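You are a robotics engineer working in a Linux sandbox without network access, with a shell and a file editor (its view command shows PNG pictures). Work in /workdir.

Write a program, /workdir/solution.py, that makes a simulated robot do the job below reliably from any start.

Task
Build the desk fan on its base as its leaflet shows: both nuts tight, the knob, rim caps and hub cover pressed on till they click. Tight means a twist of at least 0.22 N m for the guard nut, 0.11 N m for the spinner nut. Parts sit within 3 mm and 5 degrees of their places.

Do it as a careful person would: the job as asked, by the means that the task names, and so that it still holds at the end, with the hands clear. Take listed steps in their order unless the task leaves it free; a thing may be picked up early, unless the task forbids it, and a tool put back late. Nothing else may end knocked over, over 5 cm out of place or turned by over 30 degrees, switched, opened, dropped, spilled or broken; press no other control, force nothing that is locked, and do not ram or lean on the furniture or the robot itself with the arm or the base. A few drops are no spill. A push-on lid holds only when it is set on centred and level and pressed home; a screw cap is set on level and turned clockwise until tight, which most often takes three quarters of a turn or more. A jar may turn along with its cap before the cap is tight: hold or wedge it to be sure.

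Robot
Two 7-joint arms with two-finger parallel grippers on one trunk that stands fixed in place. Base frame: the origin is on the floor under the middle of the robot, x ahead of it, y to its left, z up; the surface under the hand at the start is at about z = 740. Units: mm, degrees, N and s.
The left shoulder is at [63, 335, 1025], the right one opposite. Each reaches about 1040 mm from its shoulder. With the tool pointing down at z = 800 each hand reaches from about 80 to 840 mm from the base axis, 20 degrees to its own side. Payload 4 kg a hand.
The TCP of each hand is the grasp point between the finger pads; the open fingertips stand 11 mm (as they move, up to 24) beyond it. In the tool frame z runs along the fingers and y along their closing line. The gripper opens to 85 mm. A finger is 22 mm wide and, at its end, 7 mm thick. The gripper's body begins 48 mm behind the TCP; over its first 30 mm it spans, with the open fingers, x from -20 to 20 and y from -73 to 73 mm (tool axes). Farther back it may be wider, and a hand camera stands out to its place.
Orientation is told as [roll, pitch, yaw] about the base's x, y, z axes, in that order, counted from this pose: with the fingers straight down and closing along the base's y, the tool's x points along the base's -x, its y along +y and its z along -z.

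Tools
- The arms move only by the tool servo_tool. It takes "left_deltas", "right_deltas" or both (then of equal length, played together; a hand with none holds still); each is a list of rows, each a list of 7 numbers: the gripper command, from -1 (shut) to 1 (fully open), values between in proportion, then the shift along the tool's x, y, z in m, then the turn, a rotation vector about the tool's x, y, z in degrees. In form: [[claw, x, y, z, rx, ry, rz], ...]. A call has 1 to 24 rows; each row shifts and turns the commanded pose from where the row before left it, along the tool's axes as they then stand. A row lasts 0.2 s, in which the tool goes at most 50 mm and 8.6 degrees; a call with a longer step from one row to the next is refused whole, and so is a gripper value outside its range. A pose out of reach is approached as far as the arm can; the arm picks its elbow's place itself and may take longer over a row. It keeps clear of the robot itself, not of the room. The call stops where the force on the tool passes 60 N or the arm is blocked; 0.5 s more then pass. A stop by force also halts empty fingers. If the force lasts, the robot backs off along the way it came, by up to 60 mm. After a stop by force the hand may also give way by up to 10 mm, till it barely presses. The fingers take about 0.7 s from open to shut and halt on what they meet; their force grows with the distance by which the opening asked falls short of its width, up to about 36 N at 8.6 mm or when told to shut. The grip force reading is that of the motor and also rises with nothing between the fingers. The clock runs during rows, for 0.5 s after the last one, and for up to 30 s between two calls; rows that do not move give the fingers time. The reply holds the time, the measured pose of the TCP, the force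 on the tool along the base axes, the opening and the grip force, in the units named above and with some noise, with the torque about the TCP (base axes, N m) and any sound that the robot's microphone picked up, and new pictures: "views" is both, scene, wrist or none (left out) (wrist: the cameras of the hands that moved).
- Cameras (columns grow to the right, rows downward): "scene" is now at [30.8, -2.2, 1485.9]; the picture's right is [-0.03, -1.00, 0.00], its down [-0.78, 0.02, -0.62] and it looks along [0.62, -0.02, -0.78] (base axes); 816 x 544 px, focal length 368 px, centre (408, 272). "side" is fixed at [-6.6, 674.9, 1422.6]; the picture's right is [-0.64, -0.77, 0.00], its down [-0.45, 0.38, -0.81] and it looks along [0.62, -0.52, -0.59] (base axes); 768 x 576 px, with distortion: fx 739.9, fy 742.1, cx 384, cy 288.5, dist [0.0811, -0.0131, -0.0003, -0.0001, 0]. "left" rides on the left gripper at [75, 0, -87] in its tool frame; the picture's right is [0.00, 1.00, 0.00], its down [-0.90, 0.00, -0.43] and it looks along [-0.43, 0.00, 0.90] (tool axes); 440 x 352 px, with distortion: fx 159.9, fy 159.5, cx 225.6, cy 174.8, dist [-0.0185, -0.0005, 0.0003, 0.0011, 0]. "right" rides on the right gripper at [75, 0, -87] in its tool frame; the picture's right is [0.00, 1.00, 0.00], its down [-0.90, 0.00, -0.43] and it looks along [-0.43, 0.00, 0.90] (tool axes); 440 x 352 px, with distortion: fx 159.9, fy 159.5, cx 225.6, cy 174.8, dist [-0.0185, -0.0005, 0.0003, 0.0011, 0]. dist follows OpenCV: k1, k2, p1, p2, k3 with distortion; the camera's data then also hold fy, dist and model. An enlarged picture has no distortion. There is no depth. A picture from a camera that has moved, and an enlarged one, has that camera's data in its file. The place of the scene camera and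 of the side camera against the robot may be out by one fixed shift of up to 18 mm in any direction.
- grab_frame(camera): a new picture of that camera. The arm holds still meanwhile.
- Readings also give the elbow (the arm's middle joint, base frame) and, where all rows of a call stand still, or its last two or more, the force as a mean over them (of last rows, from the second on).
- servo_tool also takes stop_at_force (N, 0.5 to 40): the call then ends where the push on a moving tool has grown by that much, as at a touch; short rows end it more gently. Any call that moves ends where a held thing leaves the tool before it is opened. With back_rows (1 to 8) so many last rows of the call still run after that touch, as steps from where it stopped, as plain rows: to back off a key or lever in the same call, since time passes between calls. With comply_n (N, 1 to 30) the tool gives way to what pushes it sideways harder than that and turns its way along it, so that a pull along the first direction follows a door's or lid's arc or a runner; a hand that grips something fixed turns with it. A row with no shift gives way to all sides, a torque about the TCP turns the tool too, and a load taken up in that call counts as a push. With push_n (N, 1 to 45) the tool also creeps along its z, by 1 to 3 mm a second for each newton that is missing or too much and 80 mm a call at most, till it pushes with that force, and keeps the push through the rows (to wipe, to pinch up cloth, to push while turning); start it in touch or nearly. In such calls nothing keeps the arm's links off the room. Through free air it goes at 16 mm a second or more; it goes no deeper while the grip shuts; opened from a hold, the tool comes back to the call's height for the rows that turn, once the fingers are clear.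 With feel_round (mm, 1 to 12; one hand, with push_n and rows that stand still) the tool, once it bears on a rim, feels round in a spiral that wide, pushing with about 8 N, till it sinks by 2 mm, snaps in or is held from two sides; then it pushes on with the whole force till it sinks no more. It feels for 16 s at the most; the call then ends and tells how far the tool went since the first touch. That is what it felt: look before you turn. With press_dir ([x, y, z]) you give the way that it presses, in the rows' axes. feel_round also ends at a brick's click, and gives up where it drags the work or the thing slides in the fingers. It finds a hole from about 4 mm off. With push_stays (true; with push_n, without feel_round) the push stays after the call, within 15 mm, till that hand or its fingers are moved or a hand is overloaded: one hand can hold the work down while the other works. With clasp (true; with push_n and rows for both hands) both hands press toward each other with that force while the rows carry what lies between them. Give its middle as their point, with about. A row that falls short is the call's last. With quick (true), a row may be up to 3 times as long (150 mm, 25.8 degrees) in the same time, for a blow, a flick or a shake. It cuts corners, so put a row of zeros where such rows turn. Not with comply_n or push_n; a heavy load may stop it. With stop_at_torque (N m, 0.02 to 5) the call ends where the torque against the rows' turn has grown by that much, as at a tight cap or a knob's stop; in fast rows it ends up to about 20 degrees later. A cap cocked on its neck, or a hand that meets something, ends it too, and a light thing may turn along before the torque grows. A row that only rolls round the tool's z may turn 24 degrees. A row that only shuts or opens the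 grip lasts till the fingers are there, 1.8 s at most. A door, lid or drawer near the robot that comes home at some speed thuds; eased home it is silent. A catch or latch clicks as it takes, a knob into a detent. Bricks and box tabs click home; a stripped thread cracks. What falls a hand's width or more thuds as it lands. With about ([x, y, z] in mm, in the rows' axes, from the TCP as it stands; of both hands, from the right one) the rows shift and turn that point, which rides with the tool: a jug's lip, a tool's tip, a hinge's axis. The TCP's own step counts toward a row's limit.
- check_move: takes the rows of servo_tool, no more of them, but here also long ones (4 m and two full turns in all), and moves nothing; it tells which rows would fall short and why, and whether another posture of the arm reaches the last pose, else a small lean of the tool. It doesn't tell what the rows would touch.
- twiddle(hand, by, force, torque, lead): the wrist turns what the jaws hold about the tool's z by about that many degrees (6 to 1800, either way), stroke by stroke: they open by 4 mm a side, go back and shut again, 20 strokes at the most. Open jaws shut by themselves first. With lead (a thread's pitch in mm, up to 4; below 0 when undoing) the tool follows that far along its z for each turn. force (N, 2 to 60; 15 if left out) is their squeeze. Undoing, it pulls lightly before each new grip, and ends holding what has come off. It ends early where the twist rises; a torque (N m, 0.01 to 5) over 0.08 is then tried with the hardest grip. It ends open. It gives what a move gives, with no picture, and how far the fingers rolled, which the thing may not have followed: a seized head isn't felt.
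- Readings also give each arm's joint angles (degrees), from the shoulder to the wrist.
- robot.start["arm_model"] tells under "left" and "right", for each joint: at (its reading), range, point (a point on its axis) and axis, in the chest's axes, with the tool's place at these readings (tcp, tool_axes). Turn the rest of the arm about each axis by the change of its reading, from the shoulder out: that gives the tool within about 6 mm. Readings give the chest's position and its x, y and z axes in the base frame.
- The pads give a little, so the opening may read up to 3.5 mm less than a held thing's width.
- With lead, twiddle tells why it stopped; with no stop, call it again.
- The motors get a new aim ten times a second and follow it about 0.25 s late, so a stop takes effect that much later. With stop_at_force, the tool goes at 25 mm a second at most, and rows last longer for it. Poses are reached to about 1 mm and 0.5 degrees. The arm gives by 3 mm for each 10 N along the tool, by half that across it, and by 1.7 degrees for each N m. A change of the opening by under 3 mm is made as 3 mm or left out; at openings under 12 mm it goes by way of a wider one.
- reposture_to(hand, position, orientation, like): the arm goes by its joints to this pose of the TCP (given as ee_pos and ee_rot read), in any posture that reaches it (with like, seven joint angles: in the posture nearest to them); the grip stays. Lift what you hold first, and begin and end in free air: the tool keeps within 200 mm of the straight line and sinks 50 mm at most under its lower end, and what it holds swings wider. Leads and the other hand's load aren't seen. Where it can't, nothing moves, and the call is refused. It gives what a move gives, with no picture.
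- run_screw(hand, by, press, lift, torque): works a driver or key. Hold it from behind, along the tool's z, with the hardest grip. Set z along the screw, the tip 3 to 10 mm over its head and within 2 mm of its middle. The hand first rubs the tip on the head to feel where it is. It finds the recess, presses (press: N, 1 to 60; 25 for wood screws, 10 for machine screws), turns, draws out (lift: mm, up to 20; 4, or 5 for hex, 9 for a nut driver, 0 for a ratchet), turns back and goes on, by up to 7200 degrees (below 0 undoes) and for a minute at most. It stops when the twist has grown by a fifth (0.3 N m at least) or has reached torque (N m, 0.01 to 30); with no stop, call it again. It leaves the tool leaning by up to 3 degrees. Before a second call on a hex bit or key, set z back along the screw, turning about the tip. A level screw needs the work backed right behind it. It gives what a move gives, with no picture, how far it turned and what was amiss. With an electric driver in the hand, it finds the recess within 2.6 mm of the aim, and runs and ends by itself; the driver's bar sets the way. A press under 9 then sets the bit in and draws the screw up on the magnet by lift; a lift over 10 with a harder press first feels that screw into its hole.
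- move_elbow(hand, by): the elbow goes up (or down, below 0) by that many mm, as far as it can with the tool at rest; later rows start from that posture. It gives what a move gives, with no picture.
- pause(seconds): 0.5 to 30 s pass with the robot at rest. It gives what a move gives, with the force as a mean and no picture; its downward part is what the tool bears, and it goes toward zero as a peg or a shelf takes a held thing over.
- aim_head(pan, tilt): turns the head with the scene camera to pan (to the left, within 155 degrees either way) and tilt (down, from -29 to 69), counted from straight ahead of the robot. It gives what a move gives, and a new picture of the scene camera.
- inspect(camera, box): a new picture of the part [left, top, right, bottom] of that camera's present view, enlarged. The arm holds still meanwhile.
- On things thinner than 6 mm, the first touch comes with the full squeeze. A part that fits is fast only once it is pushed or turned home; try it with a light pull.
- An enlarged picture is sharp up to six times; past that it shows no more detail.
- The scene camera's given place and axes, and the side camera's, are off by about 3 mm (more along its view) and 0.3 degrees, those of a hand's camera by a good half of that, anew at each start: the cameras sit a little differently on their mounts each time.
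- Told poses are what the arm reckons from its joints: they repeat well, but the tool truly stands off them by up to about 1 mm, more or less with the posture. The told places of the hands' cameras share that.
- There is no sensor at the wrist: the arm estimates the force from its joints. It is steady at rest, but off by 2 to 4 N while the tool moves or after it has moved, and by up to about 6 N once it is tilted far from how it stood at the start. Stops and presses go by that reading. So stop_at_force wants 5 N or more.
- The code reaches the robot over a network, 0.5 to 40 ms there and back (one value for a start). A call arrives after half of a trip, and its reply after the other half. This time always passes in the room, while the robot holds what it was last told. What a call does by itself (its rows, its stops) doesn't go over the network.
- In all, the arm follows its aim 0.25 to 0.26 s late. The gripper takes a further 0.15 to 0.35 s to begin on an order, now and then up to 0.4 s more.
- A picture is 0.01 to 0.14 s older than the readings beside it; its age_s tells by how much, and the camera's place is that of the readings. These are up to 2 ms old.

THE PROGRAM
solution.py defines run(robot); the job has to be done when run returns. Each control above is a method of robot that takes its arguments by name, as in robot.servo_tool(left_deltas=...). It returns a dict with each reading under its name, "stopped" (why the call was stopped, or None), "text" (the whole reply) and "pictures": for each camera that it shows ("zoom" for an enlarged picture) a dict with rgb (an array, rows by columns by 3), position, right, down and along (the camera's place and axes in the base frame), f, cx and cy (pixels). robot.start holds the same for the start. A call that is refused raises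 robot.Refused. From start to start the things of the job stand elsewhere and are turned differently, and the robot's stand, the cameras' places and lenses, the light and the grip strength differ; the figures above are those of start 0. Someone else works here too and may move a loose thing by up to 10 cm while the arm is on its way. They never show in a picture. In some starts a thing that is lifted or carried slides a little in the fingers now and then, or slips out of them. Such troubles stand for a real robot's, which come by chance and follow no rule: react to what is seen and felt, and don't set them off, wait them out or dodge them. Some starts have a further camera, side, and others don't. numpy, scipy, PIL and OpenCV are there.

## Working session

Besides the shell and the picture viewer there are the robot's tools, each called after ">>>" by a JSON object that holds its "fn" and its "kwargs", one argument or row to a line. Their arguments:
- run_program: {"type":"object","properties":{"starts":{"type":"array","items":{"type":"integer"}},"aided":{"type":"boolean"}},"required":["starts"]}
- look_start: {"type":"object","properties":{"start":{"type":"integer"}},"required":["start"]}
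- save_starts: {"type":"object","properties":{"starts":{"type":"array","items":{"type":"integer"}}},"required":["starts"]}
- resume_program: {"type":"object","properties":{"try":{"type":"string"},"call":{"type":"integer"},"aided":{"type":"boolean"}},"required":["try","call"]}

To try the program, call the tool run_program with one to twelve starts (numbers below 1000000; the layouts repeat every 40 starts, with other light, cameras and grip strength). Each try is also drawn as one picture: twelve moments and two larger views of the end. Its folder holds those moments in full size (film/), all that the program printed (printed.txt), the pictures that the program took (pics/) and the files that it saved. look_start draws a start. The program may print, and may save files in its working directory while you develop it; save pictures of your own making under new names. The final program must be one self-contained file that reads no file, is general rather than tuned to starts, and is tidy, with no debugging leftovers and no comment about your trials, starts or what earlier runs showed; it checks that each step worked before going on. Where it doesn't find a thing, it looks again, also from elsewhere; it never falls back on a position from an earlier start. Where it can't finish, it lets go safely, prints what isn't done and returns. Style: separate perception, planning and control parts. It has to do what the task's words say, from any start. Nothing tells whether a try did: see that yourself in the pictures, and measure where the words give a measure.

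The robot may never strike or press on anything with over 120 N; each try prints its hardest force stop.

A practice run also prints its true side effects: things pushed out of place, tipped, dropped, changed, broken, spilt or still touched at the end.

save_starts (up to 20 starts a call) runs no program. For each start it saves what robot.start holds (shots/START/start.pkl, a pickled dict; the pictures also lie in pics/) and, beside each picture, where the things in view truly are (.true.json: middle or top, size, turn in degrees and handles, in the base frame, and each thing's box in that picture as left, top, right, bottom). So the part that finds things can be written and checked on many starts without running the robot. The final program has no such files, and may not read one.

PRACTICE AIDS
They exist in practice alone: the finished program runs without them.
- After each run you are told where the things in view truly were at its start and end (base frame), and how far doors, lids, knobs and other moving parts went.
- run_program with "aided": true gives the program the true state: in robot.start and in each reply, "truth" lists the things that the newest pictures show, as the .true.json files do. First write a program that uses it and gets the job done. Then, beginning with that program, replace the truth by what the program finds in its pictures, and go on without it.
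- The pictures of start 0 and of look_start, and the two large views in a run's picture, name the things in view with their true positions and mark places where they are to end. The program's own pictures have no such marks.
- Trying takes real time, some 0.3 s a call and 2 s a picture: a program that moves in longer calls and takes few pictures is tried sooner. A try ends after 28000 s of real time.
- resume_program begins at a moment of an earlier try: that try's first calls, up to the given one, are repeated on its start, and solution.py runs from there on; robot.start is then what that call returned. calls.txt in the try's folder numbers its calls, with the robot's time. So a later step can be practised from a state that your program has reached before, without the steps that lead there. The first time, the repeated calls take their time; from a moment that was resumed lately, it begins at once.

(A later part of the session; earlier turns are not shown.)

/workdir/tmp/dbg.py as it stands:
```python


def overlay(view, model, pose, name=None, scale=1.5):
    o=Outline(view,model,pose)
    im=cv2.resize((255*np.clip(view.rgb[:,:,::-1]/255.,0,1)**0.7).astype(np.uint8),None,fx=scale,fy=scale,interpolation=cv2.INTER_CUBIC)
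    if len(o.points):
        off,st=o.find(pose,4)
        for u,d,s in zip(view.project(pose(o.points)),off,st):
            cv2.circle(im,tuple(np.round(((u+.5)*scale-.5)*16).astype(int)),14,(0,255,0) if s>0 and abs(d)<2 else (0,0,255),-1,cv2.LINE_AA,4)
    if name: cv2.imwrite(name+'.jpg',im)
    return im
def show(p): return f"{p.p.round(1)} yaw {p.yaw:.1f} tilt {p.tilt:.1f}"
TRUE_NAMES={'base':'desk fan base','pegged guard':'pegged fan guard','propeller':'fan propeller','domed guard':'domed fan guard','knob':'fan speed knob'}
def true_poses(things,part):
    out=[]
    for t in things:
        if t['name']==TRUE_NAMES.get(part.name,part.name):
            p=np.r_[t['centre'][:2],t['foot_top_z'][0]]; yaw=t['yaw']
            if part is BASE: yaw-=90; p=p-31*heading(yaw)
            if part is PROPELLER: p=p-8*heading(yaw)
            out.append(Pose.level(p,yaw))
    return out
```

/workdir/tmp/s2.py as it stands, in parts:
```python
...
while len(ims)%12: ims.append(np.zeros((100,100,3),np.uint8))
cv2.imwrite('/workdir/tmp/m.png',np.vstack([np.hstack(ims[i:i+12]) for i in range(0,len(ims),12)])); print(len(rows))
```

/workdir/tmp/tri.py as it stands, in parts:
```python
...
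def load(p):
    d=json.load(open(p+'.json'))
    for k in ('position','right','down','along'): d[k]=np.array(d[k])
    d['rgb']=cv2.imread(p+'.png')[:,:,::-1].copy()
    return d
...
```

```bash
cd /workdir && cat src/g_plan.py
```

```text
# ============================================================================
# Planning: the leaflet's steps, what stands where, and how the hands take things
# ============================================================================

REST_Z, TRAVEL_Z, HOVER_Z = 1090.0, 985.0, 840.0
FINGER_ROOM = 11.0
FLATTEST_LEAN = 70.0
CRAMPED = 300.0                                  # the wrist keeps this far from the shoulder
CROWDED = 20.0                                   # the cost of a hand that touches something


class Step:
    """One part onto its host. Heights are those of the part's foot over the table: where it
    meets the fan, where it has surely entered, where it comes to rest, and where it is once
    pressed or screwed home."""

    def __init__(self, part, host, mouth, sunk, rest, home=None, at=(0, 0, 0), torque=None):
        self.part, self.host, self.at, self.torque = part, host, np.array(at, float), torque
        self.mouth, self.sunk, self.rest, self.home = mouth, sunk, rest, home or rest
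        self.clicks = home is not None and torque is None


LEAFLET = [
    Step(KNOB, BASE, 40, 35, 29, home=28.3, at=SPINDLE),
    Step(REAR_GUARD, BASE, 157, 102, 100.2),
    Step(GUARD_NUT, BASE, 157, 113.5, 110, home=104.2, torque=0.45),
    Step(PROPELLER, BASE, 157, 131, 121),
    Step(SPINNER, BASE, 157, 154.9, 153, home=147, torque=0.22),
    Step(DOME, REAR_GUARD, 163, 146, 136.2),
    *[Step(RIM_CAP, REAR_GUARD, 152, 147.5, 143, home=142.2, at=heading(a) * PEG_CIRCLE)
      for a in PEG_ANGLES],
    Step(HUB_COVER, DOME, 183, 177, 171.3, home=170.3),
]


class Thing:
    """A part and where it is."""

    def __init__(self, part, pose):
        self.part, self.pose = part, pose


class World:
    """The table, the loose things on it, and the fan with the parts that it has so far."""

    def __init__(self):
        self.table, self.fan = None, None
        self.built, self.loose = [(BASE, Pose())], []
        self.mirages = []                        # where a closer look did not find a part
        self.misses = []                         # the grips that did not get their part

    def fan_parts(self):
        return [(part, self.fan @ local) for part, local in self.built]

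    def plate(self, margin):
        """Points on the table round the base's plate."""
        corners = [np.r_[corner, 0] + heading(a) * (30 + margin)
                   for corner in PLATE_CORNERS for a in range(0, 360, 30)]
        sides = [(x, side * (61.5 + margin), 0) for x in (0, 31, 62) for side in (1, -1)]
        return self.fan(corners + sides)

    def fan_bounds(self, margin):
        """Points round the fan, to frame a picture."""
        return np.concatenate([self.plate(margin), self.fan([[0, 0, BASE.height + margin]]),
                               *(part.bounds(pose, margin) for part, pose in self.fan_parts()[1:])])

    def parts(self, but=None):
        return self.fan_parts() + [(t.part, t.pose) for t in self.loose if t is not but]

    def loose_ones(self, part):
        return [thing for thing in self.loose if thing.part.upright is part]

    def stands_level(self, thing):
        part, pose = thing.part, thing.pose
        return not (part.fallen or pose.tilt > 3 or pose.p[2] > RIM_Z
                    or self.table.on_edge(part, pose.p))

    def is_wedged(self, thing):
        """A plug that stands level across a tray's rim is caught on it."""
        part, pose = thing.part, thing.pose
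        return bool(part.socket) and pose.tilt < 3 and self.table.on_edge(part, pose.p)

    def seat(self, step, height):
        """The pose of a step's part, at this height over the table."""
        host = self.fan @ next(local for part, local in self.built if part is step.host)
        return Pose.level(np.r_[host(step.at)[:2], TABLE_Z + height], host.yaw + bearing(step.at))

    def heights(self, points, parts):
        """The top of whatever stands on the table at these points."""
        heights = self.table.height(points)
        for part, pose in parts:
            near = np.linalg.norm(points[:, :2] - pose.p[:2], axis=1) < part.radius + 5
            if near.any():
                eye = pose.p + 1e5 * UP
                rays = unit(points[near] - eye)
                tops = eye[2] + first_hit(eye, rays, [(part.cover, pose)])[0] * rays[:, 2]
                heights[near] = np.maximum(heights[near], tops)
        return heights

    def relief(self):
        """The heights of the known parts by cell of the plan, without their thin pieces."""
        points = plan_points(TABLE_Z)
        heights = self.heights(points.reshape(-1, 3), self.parts()).reshape(points.shape[:2])
        heights = ndimage.grey_opening(heights, 5)
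        return np.where((RIM_Z < heights) & (heights < CLUTTER_Z), heights, 0)


def hand_hull(width, margin):
    """Points under each piece of a hand that opens round something so wide, in the tool frame."""
    tip, half = fingertip(width), width / 2
    back = half + FINGER_ROOM / 2
    sheets = [(-38, 38, -38, 38, -75), (58, 102, -20, 20, -75), (30, 78, -47, 47, -138),
              (-46, 46, -46, 46, -170), (-50, 50, -50, 50, -240), (-60, 60, -60, 60, -310),
              (-20, 20, -back - 42, back + 42, tip - 52)]
    for reach, thick, z in ((11, 7, tip), (14, 15, tip - 18), (15, 27, tip - 34)):
        sheets += [(-reach, reach, half + margin, back + thick, z),
                   (-reach, reach, -back - thick, -half - margin, z)]
    return np.array([[(x, y, z + (0.5 if z == tip else margin))
                      for x in np.linspace(x0 - margin, x1 + margin, 7)
                      for y in np.linspace(y0 - margin, y1 + margin, 7)]
                     for x0, x1, y0, y1, z in sheets])


def crowding(world, parts, tools, width):
    """For each tool pose, a cost that grows as the hand comes near other things."""
    costs = np.zeros(len(tools))
    for margin, weight in ((0, CROWDED), (3, 4), (9, 1)):
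        hull = hand_hull(width, margin)
        points = np.array([tool(hull) for tool in tools])
        hits = (world.heights(points.reshape(-1, 3), parts).reshape(points.shape[:3])
                > points[..., 2])
        costs += weight * (hits.any(2) + 2 * hits.mean(2)).sum(1)
    return costs


class Reach:
    """Where an arm can put its tool, from the robot's model of it."""

    def __init__(self, model, chest):
        joints = np.array(model["point"])
        self.shoulder = chest + joints[1]
        self.length = np.linalg.norm(joints[[3, 5]] - joints[[1, 3]], axis=1).sum() - 19
        self.hand = np.linalg.norm(model["tcp"] - joints[5])

    def outward(self, point):
        return unit((point - self.shoulder) * [1, 1, 0])

    def distance(self, point):
        return float(np.linalg.norm((point - self.shoulder)[:2]))

    def shortfall(self, tool):
        """How much nearer to the shoulder the wrist would have to be."""
        wrist = tool([0, 0, -self.hand])
        level = np.sqrt(max(self.length ** 2 - (wrist - self.shoulder)[2] ** 2, 0))
        return max(self.distance(wrist) - level, 0.0)

    def awkwardness(self, tool):
        """How far the wrist is out of reach, or too near to the shoulder."""
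        nearness = np.linalg.norm(tool([0, 0, -self.hand]) - self.shoulder)
        return self.shortfall(tool) + max(CRAMPED - nearness, 0)

    def drawn_in(self, tool):
        return tool.shifted(-self.outward(tool.p) * self.shortfall(tool))

    def over(self, point, z, roll=0.0, yaw=None):
        """Fingers down over a point, at a yaw or this far from the middle of the wrist's range."""
        yaw = bearing(self.outward(point)) + 180 + roll if yaw is None else yaw
        return self.drawn_in(tool_pose([*point[:2], z], yaw))

    def above(self, tool, z):
        """The pose at another height. A hand that lies almost level points down there."""
        if tool.tilt < 190 - FLATTEST_LEAN:
            return self.over(tool.p, z, yaw=yaw_and_tilt(tool)[0])
        return self.drawn_in(Pose([*tool.p[:2], z], tool.R))

    def elbow_up(self, point):
        """Roughly the first six joints' angles with the elbow on top and the tool over a point."""
        return [-bearing(self.outward(point)), 15.0, 0.0, 90.0, 0.0, 75.0]

    def leant(self, tool, pivot):
        """The pose, with the wrist leant toward the shoulder about a pivot till it is in reach.

        Where that serves, it leans about the closing line, which then stays level.
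        """
        axis, closing = np.cross(self.outward(tool.p), UP), tool.R[:, 1]
        if abs(closing @ axis) > 0.6:
            axis = closing * np.sign(closing @ axis)
        for angle in np.arange(0, 30.1, 1.0):
            swing = turn(axis * angle)
            leant = Pose(pivot + swing @ (tool.p - pivot) + UP * 0.2 * angle, swing @ tool.R)
            if not self.shortfall(leant):
                break
        return leant

    def strain(self, tool):
        """A cost for a pose out of reach, or near the end of the last joint's range."""
        roll = abs(wrap(bearing(tool.R[:, 0]) - bearing(self.outward(tool.p))))
        return 5 * self.awkwardness(tool) + roll / 120 + max(roll - 135, 0) ** 2 / 40


def _best_grip(world, reach, thing, styles):
    """Of the grips in these styles, as (offset, lean), the best and its cost.

    Fingers may come to rest on a tray's rim. They stay above one that they would close on.
    """
    part, pose = thing.part, thing.pose
    holds = part.holds or [Pose.level((0, 0, 0), yaw) for yaw in range(0, 360, 10)]
    gaps = [(0, side * (part.width / 2 + out), fingertip(part.width))
            for side in (1, -1) for out in (0, 2, 4, 6)]
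    onto_rim = UP * np.clip(RIM_Z + 1.5 - pose.p[2] - part.tips, 0, part.spare)
    tools, raised, costs = [], [], []
    for hold, (offset, lean) in itertools.product(holds, styles):
        slope = np.sin(np.radians(lean))
        higher = 11 * abs(slope) - offset * slope
        between = pose(hold.p + UP * (part.tips + higher))
        tool = tool_pose(between, pose.yaw + hold.yaw, lean)
        tool = reach.leant(tool @ Pose((offset, 0, -fingertip(part.width))), between)
        astride = (world.table.height(tool(gaps)) > tool(gaps)[:, 2]).any()
        askew = abs(tool.R[:, 1] @ pose.R[:, 2]) * max(part.width, 30)
        sag = 3 * abs(tool.R[:, 0] @ pose.R[:, 0]) * (part is BASE)
        regrip = part is part.upright.lying and (hold is not holds[0] or offset < 5)
        slight = max(abs(offset) - 6, 0) + 10 * max(higher - part.spare, 0) + 10 * astride
        missed = sum(np.linalg.norm(tool.p - miss.p) < 40 and tool.R[:, 0] @ miss.R[:, 0] > 0.95
                     for miss in world.misses)
        raised.append(tool.shifted(onto_rim))
        tools.append(raised[-1] if astride else tool)
        costs.append(reach.strain(tool) + 3 * askew + 40 * (1 + tool.R[2, 2]) + sag + slight
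                     + 6 * regrip + 12 * missed)
    others = [(other, at) for other, at in world.parts(but=thing)
              if other is not BASE or part is not BASE]
    costs += (0.25 * crowding(world, others, tools, part.width)
              + 0.75 * crowding(world, others, raised, part.width))
    return tools[costs.argmin()], costs.min()


def plan_grip(world, reach, thing, offset=0.0):
    """The tool pose that takes a thing best; its middle lies offset from the pads' middle.

    A fallen plug is taken so that the hand can lean far over with it. The hand also leans
    to get at a plug that stands close to something tall.
    """
    plug, leans = thing.part.upright, (-35, -20, 20, 35)
    if thing.part is plug.lying:
        styles = list(itertools.product((-10, -5.5, 0, 5.5, 10), (0, *leans)))
        return _best_grip(world, reach, thing, styles)[0]
    grips = [_best_grip(world, reach, thing, [(5.5, -15) if thing.part.fallen else (offset, 0)])]
    if plug.socket and grips[0][1] > 2 * CROWDED:
        grips.append(_best_grip(world, reach, thing, [(0, lean) for lean in leans]))
    return min(grips, key=lambda grip: grip[1])[0]


def expected_grasp(tool, thing):
    """A thing's pose in the tool's frame, once the pads have centred and squared it."""
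    part, grasp = thing.part, tool.inverse() @ thing.pose
    axis = unit(grasp.R[:, 2] * [1, 0, 1])
    along = grasp.R[:, 0] if part.period else np.array([-1.0, 0.0, 0.0])
    across = unit(np.cross(axis, along))
    foot = grasp.p if part.holds else grasp.p * [1, 0, 1]
    return Pose(foot, np.stack([np.cross(across, axis), across, axis], 1))


def plan_placing(world, reach, part, grasp, seat, lift=25.0):
    """The turn of a seat at which a held part goes onto it best, and the cost of that."""
    seats = [seat @ Pose.level((0, 0, 0), yaw) for yaw in np.arange(0, 360, part.period or 15)]
    tools = [turned @ grasp.inverse() for turned in seats]
    costs = crowding(world, world.parts(), tools, part.width)
    costs += [reach.strain(tool.shifted(UP * lift)) + reach.distance(tool.p) / 200
              for tool in tools]
    return seat.inverse() @ seats[costs.argmin()], costs.min()


def plan_offset(world, reach, step):
    """A rim cap is held at that edge of the pads which will face the fan."""
    if step.part is not RIM_CAP:
        return 0.0
    height = step.part.tips + fingertip(step.part.width)
    seat = world.seat(step, step.rest)
    return min((4.5, -4.5), key=lambda offset: plan_placing(
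        world, reach, step.part, Pose((-offset, 0, height), FINGERS_DOWN), seat)[1])


def plan_lookout(reach, part, grasp, tool, coming_from):
    """A pose high over the seat from which the held part leaves the fan in sight."""
    high = Pose([*tool.p[:2], TRAVEL_Z], tool.R)
    if part.radius < 30:
        return reach.drawn_in(high)
    sides = (np.sign(grasp.p[1]),) if part.holds else (1, -1)
    aside = [high @ Pose((-30, side * (part.radius + 30), 0)) for side in sides]
    return reach.drawn_in(min(aside, key=lambda pose: np.linalg.norm(pose.p - coming_from)
                              + 10 * reach.awkwardness(pose)))


def plan_press_way(world, reach, step):
    """Down, leant against the arm's own give and toward the shaft, so the fan does not rock."""
    seat = world.seat(step, 0).p
    inward = (world.fan.p - seat) / PEG_CIRCLE * (step.part is RIM_CAP)
    return -UP - 0.1 * reach.outward(seat) + 0.1 * inward


def clear_spots(world, reach, part, near, distances):
    """Places with flat room for a part and a hand, at such distances from the shoulder.

    Those nearest to a point come first.
    """
    ring = np.array([heading(a) * share for a in range(0, 360, 20) for share in (0.4, 0.7, 1)])
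    spots = np.array([(x, y, TABLE_Z) for x in range(280, 760, 20) for y in range(-560, 561, 20)])
    around = (spots[:, None] + ring * (part.radius + 35)).reshape(-1, 3)
    heights = world.heights(around, world.parts()).reshape(len(spots), -1)
    away = np.array([reach.distance(spot) for spot in spots])
    costs = (100 * np.ptp(heights, axis=1) + 100 * np.abs(heights[:, 0] - TABLE_Z - 2)
             + 10 * np.abs(away - np.clip(away, *distances))
             + 10 * np.clip(210 - np.linalg.norm(spots - world.fan.p, axis=1), 0, None)
             + np.linalg.norm((spots - near)[:, :2], axis=1))
    return [np.r_[spot[:2], world.table.ground(spot)] for spot in spots[np.argsort(costs)[:60]]]


def plan_righting(world, reach, part, grasp, near):
    """A tool pose that sets a fallen plug down a quarter turn nearer to upright, and the thing
    that it is then. None where the grasp or the room does not allow that."""
    plug = part.upright
    stance, top = (plug, -grasp.R[:, 0]) if part is plug.lying else (plug.lying, -grasp.R[:, 2])
    lean = np.degrees(np.arctan2(top[0], -top[2])) % 360 - 90 * stance.fallen
    if lean > FLATTEST_LEAN + 26 or abs(top[1]) > 0.5:
        return None
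    from_middle = Pose(-grasp(UP * part.height / 2))
    spots = [Pose.level(spot, bearing(reach.outward(spot)) + 180)
             for spot in clear_spots(world, reach, part, near, (540, 680))]
    tools = [tool_pose(spot(UP * stance.height / 2), spot.yaw, min(lean, FLATTEST_LEAN))
             @ from_middle for spot in spots]
    costs = crowding(world, world.parts(), [tool.shifted(UP * 6) for tool in tools], part.width)
    best = np.argmin(costs + np.arange(len(costs)) / 10)
    return (tools[best], Thing(stance, spots[best])) if costs[best] < 2 * CROWDED else None


def plan_setting_down(world, reach, part, grasp, near):
    """A tool pose that sets a held part down in the clear, and the thing that it is then."""
    righting = part.fallen and plan_righting(world, reach, part, grasp, near)
    if righting:
        return righting
    point = clear_spots(world, reach, part, near, (320, 640))[0]
    across = Pose.level(point, bearing(reach.outward(point)) + 90)
    spot = across @ plan_placing(world, reach, part, grasp, across)[0]
    return spot @ grasp.inverse(), Thing(part, spot)


def plan_base_shift(world, reaches):
    """A shift over free table that brings the base well within the reach of both hands."""
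    snug, roomy, wide = (world.plate(margin) for margin in (3, 8, 25))
    loose = [(thing.part, thing.pose) for thing in world.loose]
    shifts = [np.array([x, y, 0.0]) for x in range(0, -330, -10) for y in range(-100, 101, 10)]

    def cost(shift):
        shaft = world.fan.p + shift
        way = np.concatenate([snug + share * shift for share in np.linspace(0.1, 1, 10)])
        on_the_way = world.heights(way, loose)
        return (30 * ((on_the_way > TABLE_Z) & (on_the_way < CLUTTER_Z)).sum()
                + 200 * (world.heights(roomy + shift, loose) != TABLE_Z).sum()
                + 20 * (~world.table.area[plan_cells(wide + shift)]).sum()
                + sum(2 * max(reach.distance(shaft) - 580, 0) for reach in reaches)
                + sum(2 * max(190 - np.linalg.norm((pose.p - shaft)[:2]), 0) for _, pose in loose)
                + 0.1 * np.linalg.norm(shift) + 10 * shift.any())

    return min(shifts, key=cost)


def _best_rest(world, reach, rests, work):
    """The tool pose whose shut fingertips bear best on a spot, clear of the other hand.

    rests: the choices as (spot, yaw, lean, roll, cost). work: the other hand works over this point.
    """
    tools = [tool_pose(spot, yaw, lean) @ Pose((0, 0, -fingertip(0)), turn(UP * roll))
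             for spot, yaw, lean, roll, _ in rests]
    costs = crowding(world, world.parts(), [tool.shifted(UP * 14) for tool in tools], 0)
    hull = hand_hull(0, 0).reshape(-1, 3)
    for index, tool in enumerate(tools):
        off = tool(hull) - work
        swept = (np.linalg.norm(off[:, :2], axis=1) < 125) & (off[:, 2] > 0)
        costs[index] += 5 * reach.awkwardness(tool) + swept.sum() + rests[index][-1]
    return tools[costs.argmin()]


def plan_steadying(world, reach):
    """A leant pose that bears on the base's plate, under the guard."""
    side = np.sign(world.fan.inverse()(reach.shoulder)[1])
    spot = world.fan([100, side * 41, 28.2])
    rests = [(spot, world.fan.yaw + side * (90 - swing), lean, roll,
              abs(roll) / 60 + abs(swing - 15) / 30)
             for swing in range(-15, 46, 15) for lean in (40, 50) for roll in (0, 60, -60, 90, -90)]
    return _best_rest(world, reach, rests, world.fan.p + UP * 160)


def plan_tray_hold(world, reach, thing, grip):
    """A leant pose that bears on a tray's floor, close to a thing that the other hand grips."""
    floor, middle = grown(world.table.trays, -14), np.r_[thing.pose.p[:2], TRAY_Z]
    spots = {way: middle + heading(way) * 70 for way in range(0, 360, 10)}
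    rests = [(spot, way + swing, 42, roll, abs(swing) / 15 + 1000 * (not floor[plan_cells(spot)]))
             for way, spot in spots.items() for swing in (-30, 0, 30) for roll in (0, 90, -90)]
    return _best_rest(world, reach, rests, grip([35, 0, -40]))
```

```bash
cd /workdir && cat tmp/inject2.py tmp/salt.py; cat tmp/res.py; cat mk.sh
```

```text
# ---- repeated emulated slips of one big part (development only)
_I = dict(rows=None, count=0, rng=None, part=None, shots=0)
_init0 = Job.__init__
def _init(self, robot):
    _init0(self, robot)
    seed = int(abs(robot.start['left_ee_pos'][0]) * 10) + int(robot.start['pictures']['scene']['rgb'].sum() % 1000) + SALT
    _I['rng'] = np.random.default_rng(seed); _I['part'] = WHICH[seed % len(WHICH)]
    nut = Step(GUARD_NUT, BASE, 157, 113.5, 110)
    self.steps = [LEAFLET[1], nut, LEAFLET[3], LEAFLET[5]]
    self.steps = self.steps[:[s.part for s in self.steps].index(_I['part']) + 1]
Job.__init__ = _init
_take0 = Job.take
def _take(self, arm, thing, *a):
    _take0(self, arm, thing, *a); _I['rows'] = None
    if thing.part is _I['part'] and _I['count'] < DROPS and self.world.stands_level(thing):
        _I['rows'] = int(_I['rng'].integers(10, 36))
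Job.take = _take
_play1 = Arm.play
def _play2(self, rows, **o):
    if not self.held or _I['rows'] is None: return _play1(self, rows, **o)
    if o: _I['rows'] = None; return _play1(self, rows, **o)
    if len(rows) <= _I['rows']:
        _I['rows'] -= len(rows); return _play1(self, rows, **o)
    n, _I['rows'] = _I['rows'], None; _I['count'] += 1; _I['fresh'] = True
    rows = [list(r) for r in rows[:n + 3]]
    for r in rows[n:]: r[0] = min(1.0, (self.held.width + 14) / 42.5 - 1)
    _play1(self, rows + [[rows[-1][0], 0, 0, 0, 0, 0, 0]] * 3 + self.still(2))
    _log(f'DROPPED {self.held.name} at {self.pose.p.round()}')
    return 'emulated'
Arm.play = _play2
def _shot(job, cam, tag, pts=None):
    v = cam.look(pts); pic = v.picture
    pickle.dump(dict(picture={k: x for k, x in pic.items() if k != 'rgb'}, png=cv2.imencode('.jpg', pic['rgb'], [cv2.IMWRITE_JPEG_QUALITY, 96])[1], pose=(v.pose.p, v.pose.R), gains=cam.gains,
        hand=[(h.p, h.R) for _, h in v.screens], truth=job.link.reading.get('truth'), widths=[job.link.reading[k + '_gripper_width'] for k in ('left', 'right')], tools=[job.link.reading[k + '_ee_pos'] for k in ('left', 'right')]), open(tag + '.pkl', 'wb'))
_persist = Job.persist
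def _persist2(self, action):
    for attempt in range(60):
        try:
            if attempt:
                self.free_hands()
                if _I.pop('fresh', None):
                    _I['fails'] = 0; name = TRUE_NAMES[_I['part'].name]; self.head.aim(self.pan, 53); self.head.look(TABLE_CORNERS)
                    t = next((t for t in self.link.reading['truth'] if t['name'] == name), None)
                    rel = t and self.world.fan.inverse()(t['centre']).round()
                    print(f"drop {_I['count']} {_I['part'].name}: rel {rel} tilt {t and t['tilt']}")
                    if t and (t['tilt'] > 6 or t['centre'][2] > 785):
                        c = np.array(t['centre']); tag = f"d{_I['count']}"; arm = self.nearest_arm(c); arm.set_opening(85); _dump(self)
                        pts = c + 125 * np.r_[np.eye(3), -np.eye(3)]
                        _shot(self, self.head, tag + '_head', pts); _shot(self, self.head, tag + '_over', TABLE_CORNERS)
                        for roll in (0, 110, -110):
                            arm.travel(arm.reach.over(c, TRAVEL_Z + 30, roll)); _shot(self, arm.camera, f'{tag}_r{roll}', pts)
                        arm.park()
                if self.surveyed: self.survey()
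            return action(attempt > 0)
        except Trouble as trouble:
            _log('>>> Trouble', trouble); _I['fails'] = _I.get('fails', 0) + 1
            if _I['fails'] > GIVE_UP and not _I.get('fresh'): print(f'FAILED: {trouble}'); raise
Job.persist = _persist2
SALT, WHICH, DROPS, GIVE_UP = 1, (REAR_GUARD, PROPELLER, DOME), 6, 3

def run(robot):
    job = resumed_job(robot, RES_FOLDER, RES_N)
    try:
        while job.steps:
            job.clicks_before, job.presses = job.link.clicks, 0
            job.persist(lambda again: job.fit(job.steps[0], again))
            print(f"Fitted the {job.steps.pop(0).part.name}.")
    except Trouble:
        print("Not done")
    job.free_hands()
#!/bin/bash
# mk.sh [extra files]: concatenates the sources into solution.py; with extra files also the debug helpers
cd /workdir; if [ -n "$1" ]; then cat src/[a-z]_*.py tmp/dbg.py "$@" > solution.py; else cat src/[a-z]_*.py > solution.py; fi
python3 -m py_compile solution.py
```

```bash
cd /workdir && cat src/h_control.py; cat tmp/ol.py tmp/wl.py tmp/ed.py; for s in 0 4 12 7 15; do ls runs/054_start$s | grep -v "^o[0-9]" | tr '\n' ' '; echo; cat runs/054_start$s/printed.txt; done
```

```text
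# ============================================================================
# Control: the robot's tools behind a small interface
# ============================================================================

ROW_SHIFT, ROW_TURN, ROW_ROLL, MAX_ROWS = 45.0, 8.0, 22.0, 24
GENTLY = 12.0                                    # mm a row, near things
STROKE_ROWS = 11
STROKE_FEED = STROKE_ROWS * ROW_ROLL / 360       # the threads have a pitch of 1 mm
TOUCH = 7.0


class Trouble(Exception):
    """A step did not go as it should."""


def row_motion(row):
    """The motion that a row asks for. The robot takes rows to 0.1 mm and 0.01 degrees."""
    return Pose(1000 * np.array(row[1:4]), turn(row[4:]))


class Link:
    """The robot with its newest readings, and the count of the clicks that it has heard."""

    def __init__(self, robot):
        self.robot, self.reading, self.clicks = robot, dict(robot.start), 0

    def call(self, tool, **arguments):
        try:
            reply = getattr(self.robot, tool)(**arguments)
        except self.robot.Refused as refusal:
            raise Trouble(f"{tool} was refused: {refusal}") from None
        self.reading.update(reply)
        self.clicks += any(word in str(reply.get("heard")) for word in ("snap", "click"))
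        return reply


class Camera:
    """One camera: takes enlarged pictures of places in the room."""

    def __init__(self, link, name):
        self.link, self.name = link, name
        self.whole = link.robot.start["pictures"][name]
        self.mount, self.gains = Pose(), np.ones(3)

    def pose(self):
        return camera_pose(self.whole)

    def screens(self):
        return []

    def view(self, picture):
        return View(picture, self.mount, self.gains, self.screens())

    def look(self, points=None):
        """A view that just holds these points, or all that the camera sees."""
        size = np.array(self.whole["rgb"].shape[1::-1])
        low, high = np.zeros(2), size.astype(float)
        if points is not None:
            local = (self.pose() @ self.mount).inverse()(points)
            pixels = (local[:, :2] / np.maximum(local[:, 2:], 10) * self.whole["f"]
                      + [self.whole["cx"], self.whole["cy"]])
            pixels = np.clip(pixels, 0, size)
            span = size * np.clip((np.ptp(pixels, axis=0) / size).max(), 1 / 6, 1)
            low = np.clip((pixels.min(0) + pixels.max(0) - span) / 2, 0, size - span)
            high = low + span
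        box = [int(round(v)) for v in (*low, *high)]
        return self.view(self.link.call("inspect", camera=self.name, box=box)["pictures"]["zoom"])


class HeadCamera(Camera):

    def aim(self, pan, tilt):
        self.whole = self.link.call("aim_head", pan=pan, tilt=tilt)["pictures"]["scene"]


class HandCamera(Camera):

    def __init__(self, link, arm):
        super().__init__(link, arm.side)
        self.arm = arm
        self.in_tool = arm.pose.inverse() @ camera_pose(self.whole)

    def pose(self):
        return self.arm.pose @ self.in_tool

    def screens(self):
        return [(hand_solids(self.arm.opening), self.arm.pose)]


class Arm:
    """One arm: straight moves of its tool, its gripper, and its camera."""

    def __init__(self, link, side):
        self.link, self.side = link, side
        model = link.robot.start["arm_model"][side]
        self.reach = Reach(model, np.array(link.reading["chest position"]))
        self.wrist_sense = -np.sign(np.dot(model["axis"][6], model["tool_axes"][2]))
        self.claw, self.aim = 1.0, self.pose
        self.held, self.grasp = None, None
        self.camera = HandCamera(link, self)

    def read(self, name):
        return np.array(self.link.reading[f"{self.side}_{name}"], float)

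    @property
    def pose(self):
        attitude = Rotation.from_euler("xyz", self.read("ee_rot"), degrees=True).as_matrix()
        return Pose(self.read("ee_pos"), attitude @ FINGERS_DOWN)

    @property
    def opening(self):
        return float(self.read("gripper_width"))

    @property
    def push(self):
        return float(self.read("wrist_force")[2])

    @property
    def wrist(self):
        """The last joint's angle, counted the way the tool's yaw is."""
        return float(self.wrist_sense * self.read("joint angles")[6])

    @property
    def lean(self):
        return 180 - self.aim.tilt

    @property
    def swivel(self):
        """How far the elbow has swung from the top."""
        joints = self.read("joint angles")
        return abs(joints[2]) if joints[1] > 0 else 180.0

    @property
    def is_gripping(self):
        """Whether something keeps the fingers wider than they were told."""
        return self.opening > (self.claw + 1) * 42.5 + 2.0

    def holds(self, part):
        return abs(self.opening - part.width) < 2.0

    def _yaw_change(self, target):
        """The way round to the target's yaw that keeps the last joint within its range."""
        change = wrap(yaw_and_tilt(target)[0] - yaw_and_tilt(self.aim)[0])
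        outward = self.reach.outward
        swing = wrap(bearing(outward(target.p)) - bearing(outward(self.aim.p)))
        if abs(change) < 10 and abs(swing) < 10:
            return change
        return min((change - 360, change, change + 360), key=lambda c: abs(self.wrist + c - swing))

    def rows_to(self, target, step=ROW_SHIFT):
        start = self.aim
        (yaw, tilt), (_, end_tilt) = yaw_and_tilt(start), yaw_and_tilt(target)
        change = self._yaw_change(target)
        count = int(np.ceil(max(np.linalg.norm(target.p - start.p) / step, 1e-3,
                                (abs(change) + np.linalg.norm(end_tilt - tilt)) / ROW_TURN)))
        rows, before = [], start
        for share in np.arange(1, count + 1) / count:
            pose = Pose(start.p + share * (target.p - start.p),
                        turn(tilt + share * (end_tilt - tilt)) @ turn(UP * (yaw + share * change))
                        @ FINGERS_DOWN)
            change_in_tool = before.inverse() @ pose
            rows.append([self.claw, *np.round(change_in_tool.p / 1000, 4),
                         *np.round(rotvec_of(change_in_tool.R), 2)])
            before = before @ row_motion(rows[-1])
        return rows

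    def play(self, rows, **options):
        """Runs rows; gives the reason for a stop, or None."""
        for first in range(0, len(rows), MAX_ROWS):
            batch = [[float(v) for v in row] for row in rows[first:first + MAX_ROWS]]
            reply = self.link.call("servo_tool", **{f"{self.side}_deltas": batch}, **options)
            if reply["stopped"]:
                self.aim = self.pose
                return reply["stopped"]
            for row in batch:
                self.aim = self.aim @ row_motion(row)
        return None

    def still(self, count=1):
        return [[self.claw, 0, 0, 0, 0, 0, 0]] * count

    def move(self, target, step=ROW_SHIFT):
        """A move through free air that has to arrive, with whatever the hand holds.

        Each arrival also draws the aim toward the reading, so that the two do not drift apart.
        """
        for _ in range(3):
            stopped = self.play(self.rows_to(target, step) + self.still())
            if stopped:
                raise Trouble(f"the {self.side} arm was stopped: {stopped}")
            if self.held and not self.is_gripping:
                raise Trouble(f"the {self.held.name} has left the fingers")
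            miss = np.r_[self.pose.p - target.p, rotvec_of(self.pose.R @ target.R.T)]
            arrived = np.linalg.norm(miss[:3]) < 1.6 and np.linalg.norm(miss[3:]) < 1.0
            self.aim = self.aim.nudged(miss * (0.4 if arrived else 0.9))
            if arrived:
                return
        if np.linalg.norm(miss[:3]) > 4 or np.linalg.norm(miss[3:]) > 2:
            raise Trouble(f"the {self.side} arm does not reach {target.p.round()}")

    def rise(self, z=TRAVEL_Z, step=ROW_SHIFT):
        if self.aim.p[2] < z - 1:
            self.move(self.reach.above(self.aim, z), step)

    def is_over(self, target):
        return (np.linalg.norm((target.p - self.aim.p)[:2]) < 20
                and abs(self._yaw_change(target)) < 15)

    def travel(self, target):
        """Up, across over everything on the table, and down to the target."""
        if not self.is_over(target):
            self.rise()
            if self.swivel > 80 and self.lean < 2:
                self.right_elbow()
            if target.p[2] < TRAVEL_Z - 1:
                self.move(self.reach.above(target, TRAVEL_Z))
        self.move(target, GENTLY if target.p[2] < TRAVEL_Z - 1 else ROW_SHIFT)

    def right_elbow(self):
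        """High up, brings the elbow back on top: swung far round, it limits the reach."""
        self.rise(REST_Z)
        like = self.reach.elbow_up(self.aim.p) + [float(self.read("joint angles")[6])]
        try:
            self.link.call("reposture_to", hand=self.side, position=self.read("ee_pos").tolist(),
                           orientation=self.read("ee_rot").tolist(), like=like)
        except Trouble:
            self.link.call("move_elbow", hand=self.side, by=200)
        self.aim = self.pose

    def park(self):
        rest = self.reach.over(np.array([400, 480 * np.sign(self.reach.shoulder[1]), 0]), REST_Z)
        if np.linalg.norm(self.aim.p - rest.p) > 5:
            self.travel(rest)
            if self.swivel > 25:
                self.right_elbow()

    def feel(self, target, force=TOUCH, step=4.0):
        """Moves toward the target till something is touched; tells whether it was."""
        return self.play(self.rows_to(target, step), stop_at_force=force) is not None

    def lower(self, target, forces, low_enough, step=4.0):
        """Feels down to the target. Stopped above a height, it goes on with the next force."""
        for force in forces:
            touched = self.feel(target, force, step)
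            if not touched or self.pose.p[2] < low_enough:
                break
        return touched

    def is_caught(self):
        """Eases off and pulls lightly: tells whether the held part is fast on something."""
        self.play(self.rows_to(self.pose.shifted(UP * 2.5), 2.5) + self.still())
        start = self.aim
        if not self.feel(start.shifted(UP * 10), 6, step=1.5):
            return False
        self.play(self.rows_to(start, 2.5))
        return True

    def pull_free(self):
        """A long, steady pull on a held part that sticks. It is let go if it does not come."""
        start = self.aim
        for _ in range(30):
            risen = min(self.pose.p[2] - start.p[2], 10)
            self.play(self.rows_to(start.shifted(UP * (risen + 10)), 2) + self.still(15))
            if self.pose.p[2] > start.p[2] + 17:
                return
        self.play(self.rows_to(start, 2))
        self.let_go(self.held)
        raise Trouble("a part does not come off the tray")

    def _push_down(self, rows, force, **options):
        self.play(self.still(rows), push_n=force, press_dir=(-UP @ self.aim.R).tolist(), **options)
        self.aim = self.pose

    def bear_down(self, force):
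        """Pushes straight down, and keeps that up while the other hand works."""
        self._push_down(8, force, push_stays=True)

    def feel_round(self):
        """With the held part on the brink of its seat, feels round till it sinks."""
        self._push_down(2, 8, feel_round=3)

    def set_opening(self, opening):
        """The opening that the fingers take with the next rows."""
        self.claw = float(np.clip(opening / 42.5 - 1, -1, 1))

    def grip(self, opening):
        self.set_opening(opening)
        self.play(self.still())

    def let_go(self, part):
        self.held = None
        self.grip(part.width + FINGER_ROOM)

    def stroke_yaw(self):
        """The yaw from which a stroke stays in the middle of the last joint's range."""
        return yaw_and_tilt(self.aim)[0] + STROKE_ROWS * ROW_ROLL / 2 - self.wrist

    def stroke(self, width, feed):
        """A light grip turns a nut clockwise and follows it down; the open jaws turn back."""
        sinks = np.diff(np.round(np.linspace(0, feed, STROKE_ROWS + 1) / 1000, 4))
        self.set_opening(width - 3)
        rows = self.still() + [[self.claw, 0, 0, sink, 0, 0, ROW_ROLL] for sink in sinks]
        self.set_opening(width + FINGER_ROOM)
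        rows += self.still() + [[self.claw, 0, 0, 0, 0, 0, -ROW_ROLL]] * STROKE_ROWS
        stopped = self.play(rows)
        if stopped:
            raise Trouble(f"the {self.side} arm was stopped: {stopped}")

    def twiddle(self, by, torque):
        """Turns a nut on with the wrist's own strokes; tells whether it came to a stop."""
        reply = self.link.call("twiddle", hand=self.side, by=by, torque=torque, lead=1.0)
        self.aim = self.pose
        self.set_opening(self.opening)
        return bool(reply["stopped"])
"""offline loader for trace pkl files"""
import pickle,glob,sys,numpy as np,cv2
sys.path.insert(0,'/workdir/tmp')
exec(''.join(open(f).read() for f in sorted(glob.glob('/workdir/src/[a-z]_*.py')))+open('/workdir/tmp/dbg.py').read())
np.set_printoptions(suppress=True,precision=1,linewidth=200)
PARTS={q.name+t:r for q in (BASE,*SPOTTING_ORDER) for t,r in (('',q),(' lying',q.lying),(' inverted',q.inverted)) if r}
def loadv(f):
    d=pickle.load(open(f,'rb')); pic=dict(d['picture']); pic['rgb']=cv2.imdecode(d['png'],1)
    screens=[]
    for h in d['hand']:
        h=Pose(*h)
        if 'tools' in d: k=int(np.argmin([np.linalg.norm(np.array(t)-h.p) for t in d['tools']]))
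        else: k=int(h.p[1]<0)
        screens.append((hand_solids(d['widths'][k]),h)); d['side']=k; d['tool']=h
    v=View(pic,Pose(),d['gains'],screens); v.pose=Pose(*d['pose']); d['view']=v
    if 'members' in d:
        d['near']=[(PARTS[n],Pose(p,R)) for n,p,R in d['near']]
        d['model']=Model([(PARTS[n],Pose(p,R)) for n,p,R in d['members']],d['near'],[(PARTS[n],Pose(p,R)) for n,p,R in d.get('maybe',[])]); d['start']=Pose(*d['start']); d['fit']=Pose(*d['fit']); d['part']=d['model'].members[0][0]
    return d
"""offline world loader for state dumps"""
exec(open('/workdir/tmp/ol.py').read())
import gzip
def loadw(f):
    st=pickle.load(gzip.open(f,'rb')); w=World(); P=lambda t: None if t is None else Pose(*t)
    w.fan=P(st['fan']); w.built=[(PARTS[q],P(l)) for q,l in st['built']]; w.loose=[Thing(PARTS[q],P(l)) for q,l in st['loose']]
    w.table=Table.__new__(Table); vars(w.table).update(st['table'])
    reaches=[Reach(st['start']['arm_model'][s],np.array(st['start']['chest position'])) for s in ('left','right')]
    return w,reaches,st
def describe(tool,thing):
    part=thing.part; y,t=yaw_and_tilt(tool)
    tips=[tool([0,s*part.width/2,fingertip(part.width)])[2]-thing.pose.p[2] for s in (1,-1)]
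    return f"yaw {y:.0f} lean {np.linalg.norm(t):.0f} tips {tips[0]:.1f},{tips[1]:.1f} of {part.height}"
def sub(p, a, b):
    s = open(p).read(); assert s.count(a) == 1, (p, a[:60], s.count(a)); open(p, 'w').write(s.replace(a, b))
def between(p, a, b, new):
    s = open(p).read(); assert s.count(a) == 1, (p, a, s.count(a)); i = s.index(a); j = s.index(b, i + 1) if b else len(s); open(p, 'w').write(s[:i] + new + s[j:])
A, B, C, D, E, F, G, H, Z = ('/workdir/src/' + n + '.py' for n in 'a_head b_solids c_parts d_fit e_survey f_measure g_plan h_control z_job'.split())
calls.txt d1_head.pkl d1_over.pkl d1_r-110.pkl d1_r0.pkl d1_r110.pkl film film.png pics printed.txt solution.py state_102.pkl.gz state_117.pkl.gz state_123.pkl.gz state_150.pkl.gz state_189.pkl.gz state_215.pkl.gz state_241.pkl.gz state_58.pkl.gz state_80.pkl.gz trace.txt 
drop 1 propeller: rel [-13.  47. 138.] tilt 15
FAILED: the propeller is not where it was
Not done: propeller.
calls.txt d1_head.pkl d1_over.pkl d1_r-110.pkl d1_r0.pkl d1_r110.pkl film film.png pics printed.txt solution.py state_108.pkl.gz state_151.pkl.gz state_193.pkl.gz state_236.pkl.gz state_33.pkl.gz state_73.pkl.gz state_84.pkl.gz state_89.pkl.gz trace.txt 
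drop 1 pegged guard: rel [-121.  -55.   40.] tilt 14
FAILED: no pegged guard is in sight
Not done: pegged guard.
calls.txt d1_head.pkl d1_over.pkl d1_r-110.pkl d1_r0.pkl d1_r110.pkl film film.png pics printed.txt solution.py state_102.pkl.gz state_121.pkl.gz state_140.pkl.gz state_159.pkl.gz state_59.pkl.gz state_71.pkl.gz state_76.pkl.gz trace.txt 
drop 1 pegged guard: rel [ 66. 146.  33.] tilt 7
FAILED: the pegged guard is not where it was
Not done: pegged guard.
calls.txt d1_head.pkl d1_over.pkl d1_r-110.pkl d1_r0.pkl d1_r110.pkl film film.png pics printed.txt solution.py state_100.pkl.gz state_123.pkl.gz state_135.pkl.gz state_140.pkl.gz state_161.pkl.gz state_210.pkl.gz state_255.pkl.gz state_302.pkl.gz state_57.pkl.gz state_78.pkl.gz trace.txt 
drop 1 domed guard: rel [-65. 206.  27.] tilt 180
FAILED: no domed guard is in sight
Not done: domed guard.
calls.txt d1_head.pkl d1_over.pkl d1_r-110.pkl d1_r0.pkl d1_r110.pkl film film.png pics printed.txt solution.py state_100.pkl.gz state_123.pkl.gz state_138.pkl.gz state_143.pkl.gz state_202.pkl.gz state_212.pkl.gz state_222.pkl.gz state_232.pkl.gz state_57.pkl.gz state_78.pkl.gz trace.txt 
drop 1 domed guard: rel [  5.  -5. 175.] tilt 0
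FAILED: the fan is not in sight
Not done: domed guard.
```

```bash
cd /workdir && cat > tmp/dshow.py <<'EOF'
import sys,pickle,cv2,numpy as np
rows=[]
for s in sys.argv[1:]:
    row=[]
    for tag in ('head','r0','r110','r-110'):
        d=pickle.load(open(f'runs/{s}_{tag}.pkl','rb'))
        im=cv2.imdecode(d['png'],1)[...,::-1]
        im=cv2.resize(im,(400,int(400*im.shape[0]/im.shape[1])))
        pad=np.zeros((320,400,3),np.uint8); pad[:min(320,im.shape[0])]=im[:320]
        cv2.putText(pad,s[-14:]+' '+tag,(4,14),0,0.5,(0,255,255),1)
        row.append(pad)
    rows.append(np.hstack(row))
cv2.imwrite('tmp/m.png',np.vstack(rows))
EOF
python3 tmp/dshow.py 054_start0/d1 054_start4/d1 054_start12/d1 054_start7/d1 054_start15/d1 || ls runs/054_start*/d*_head.pkl
```

```text
(no output)
```

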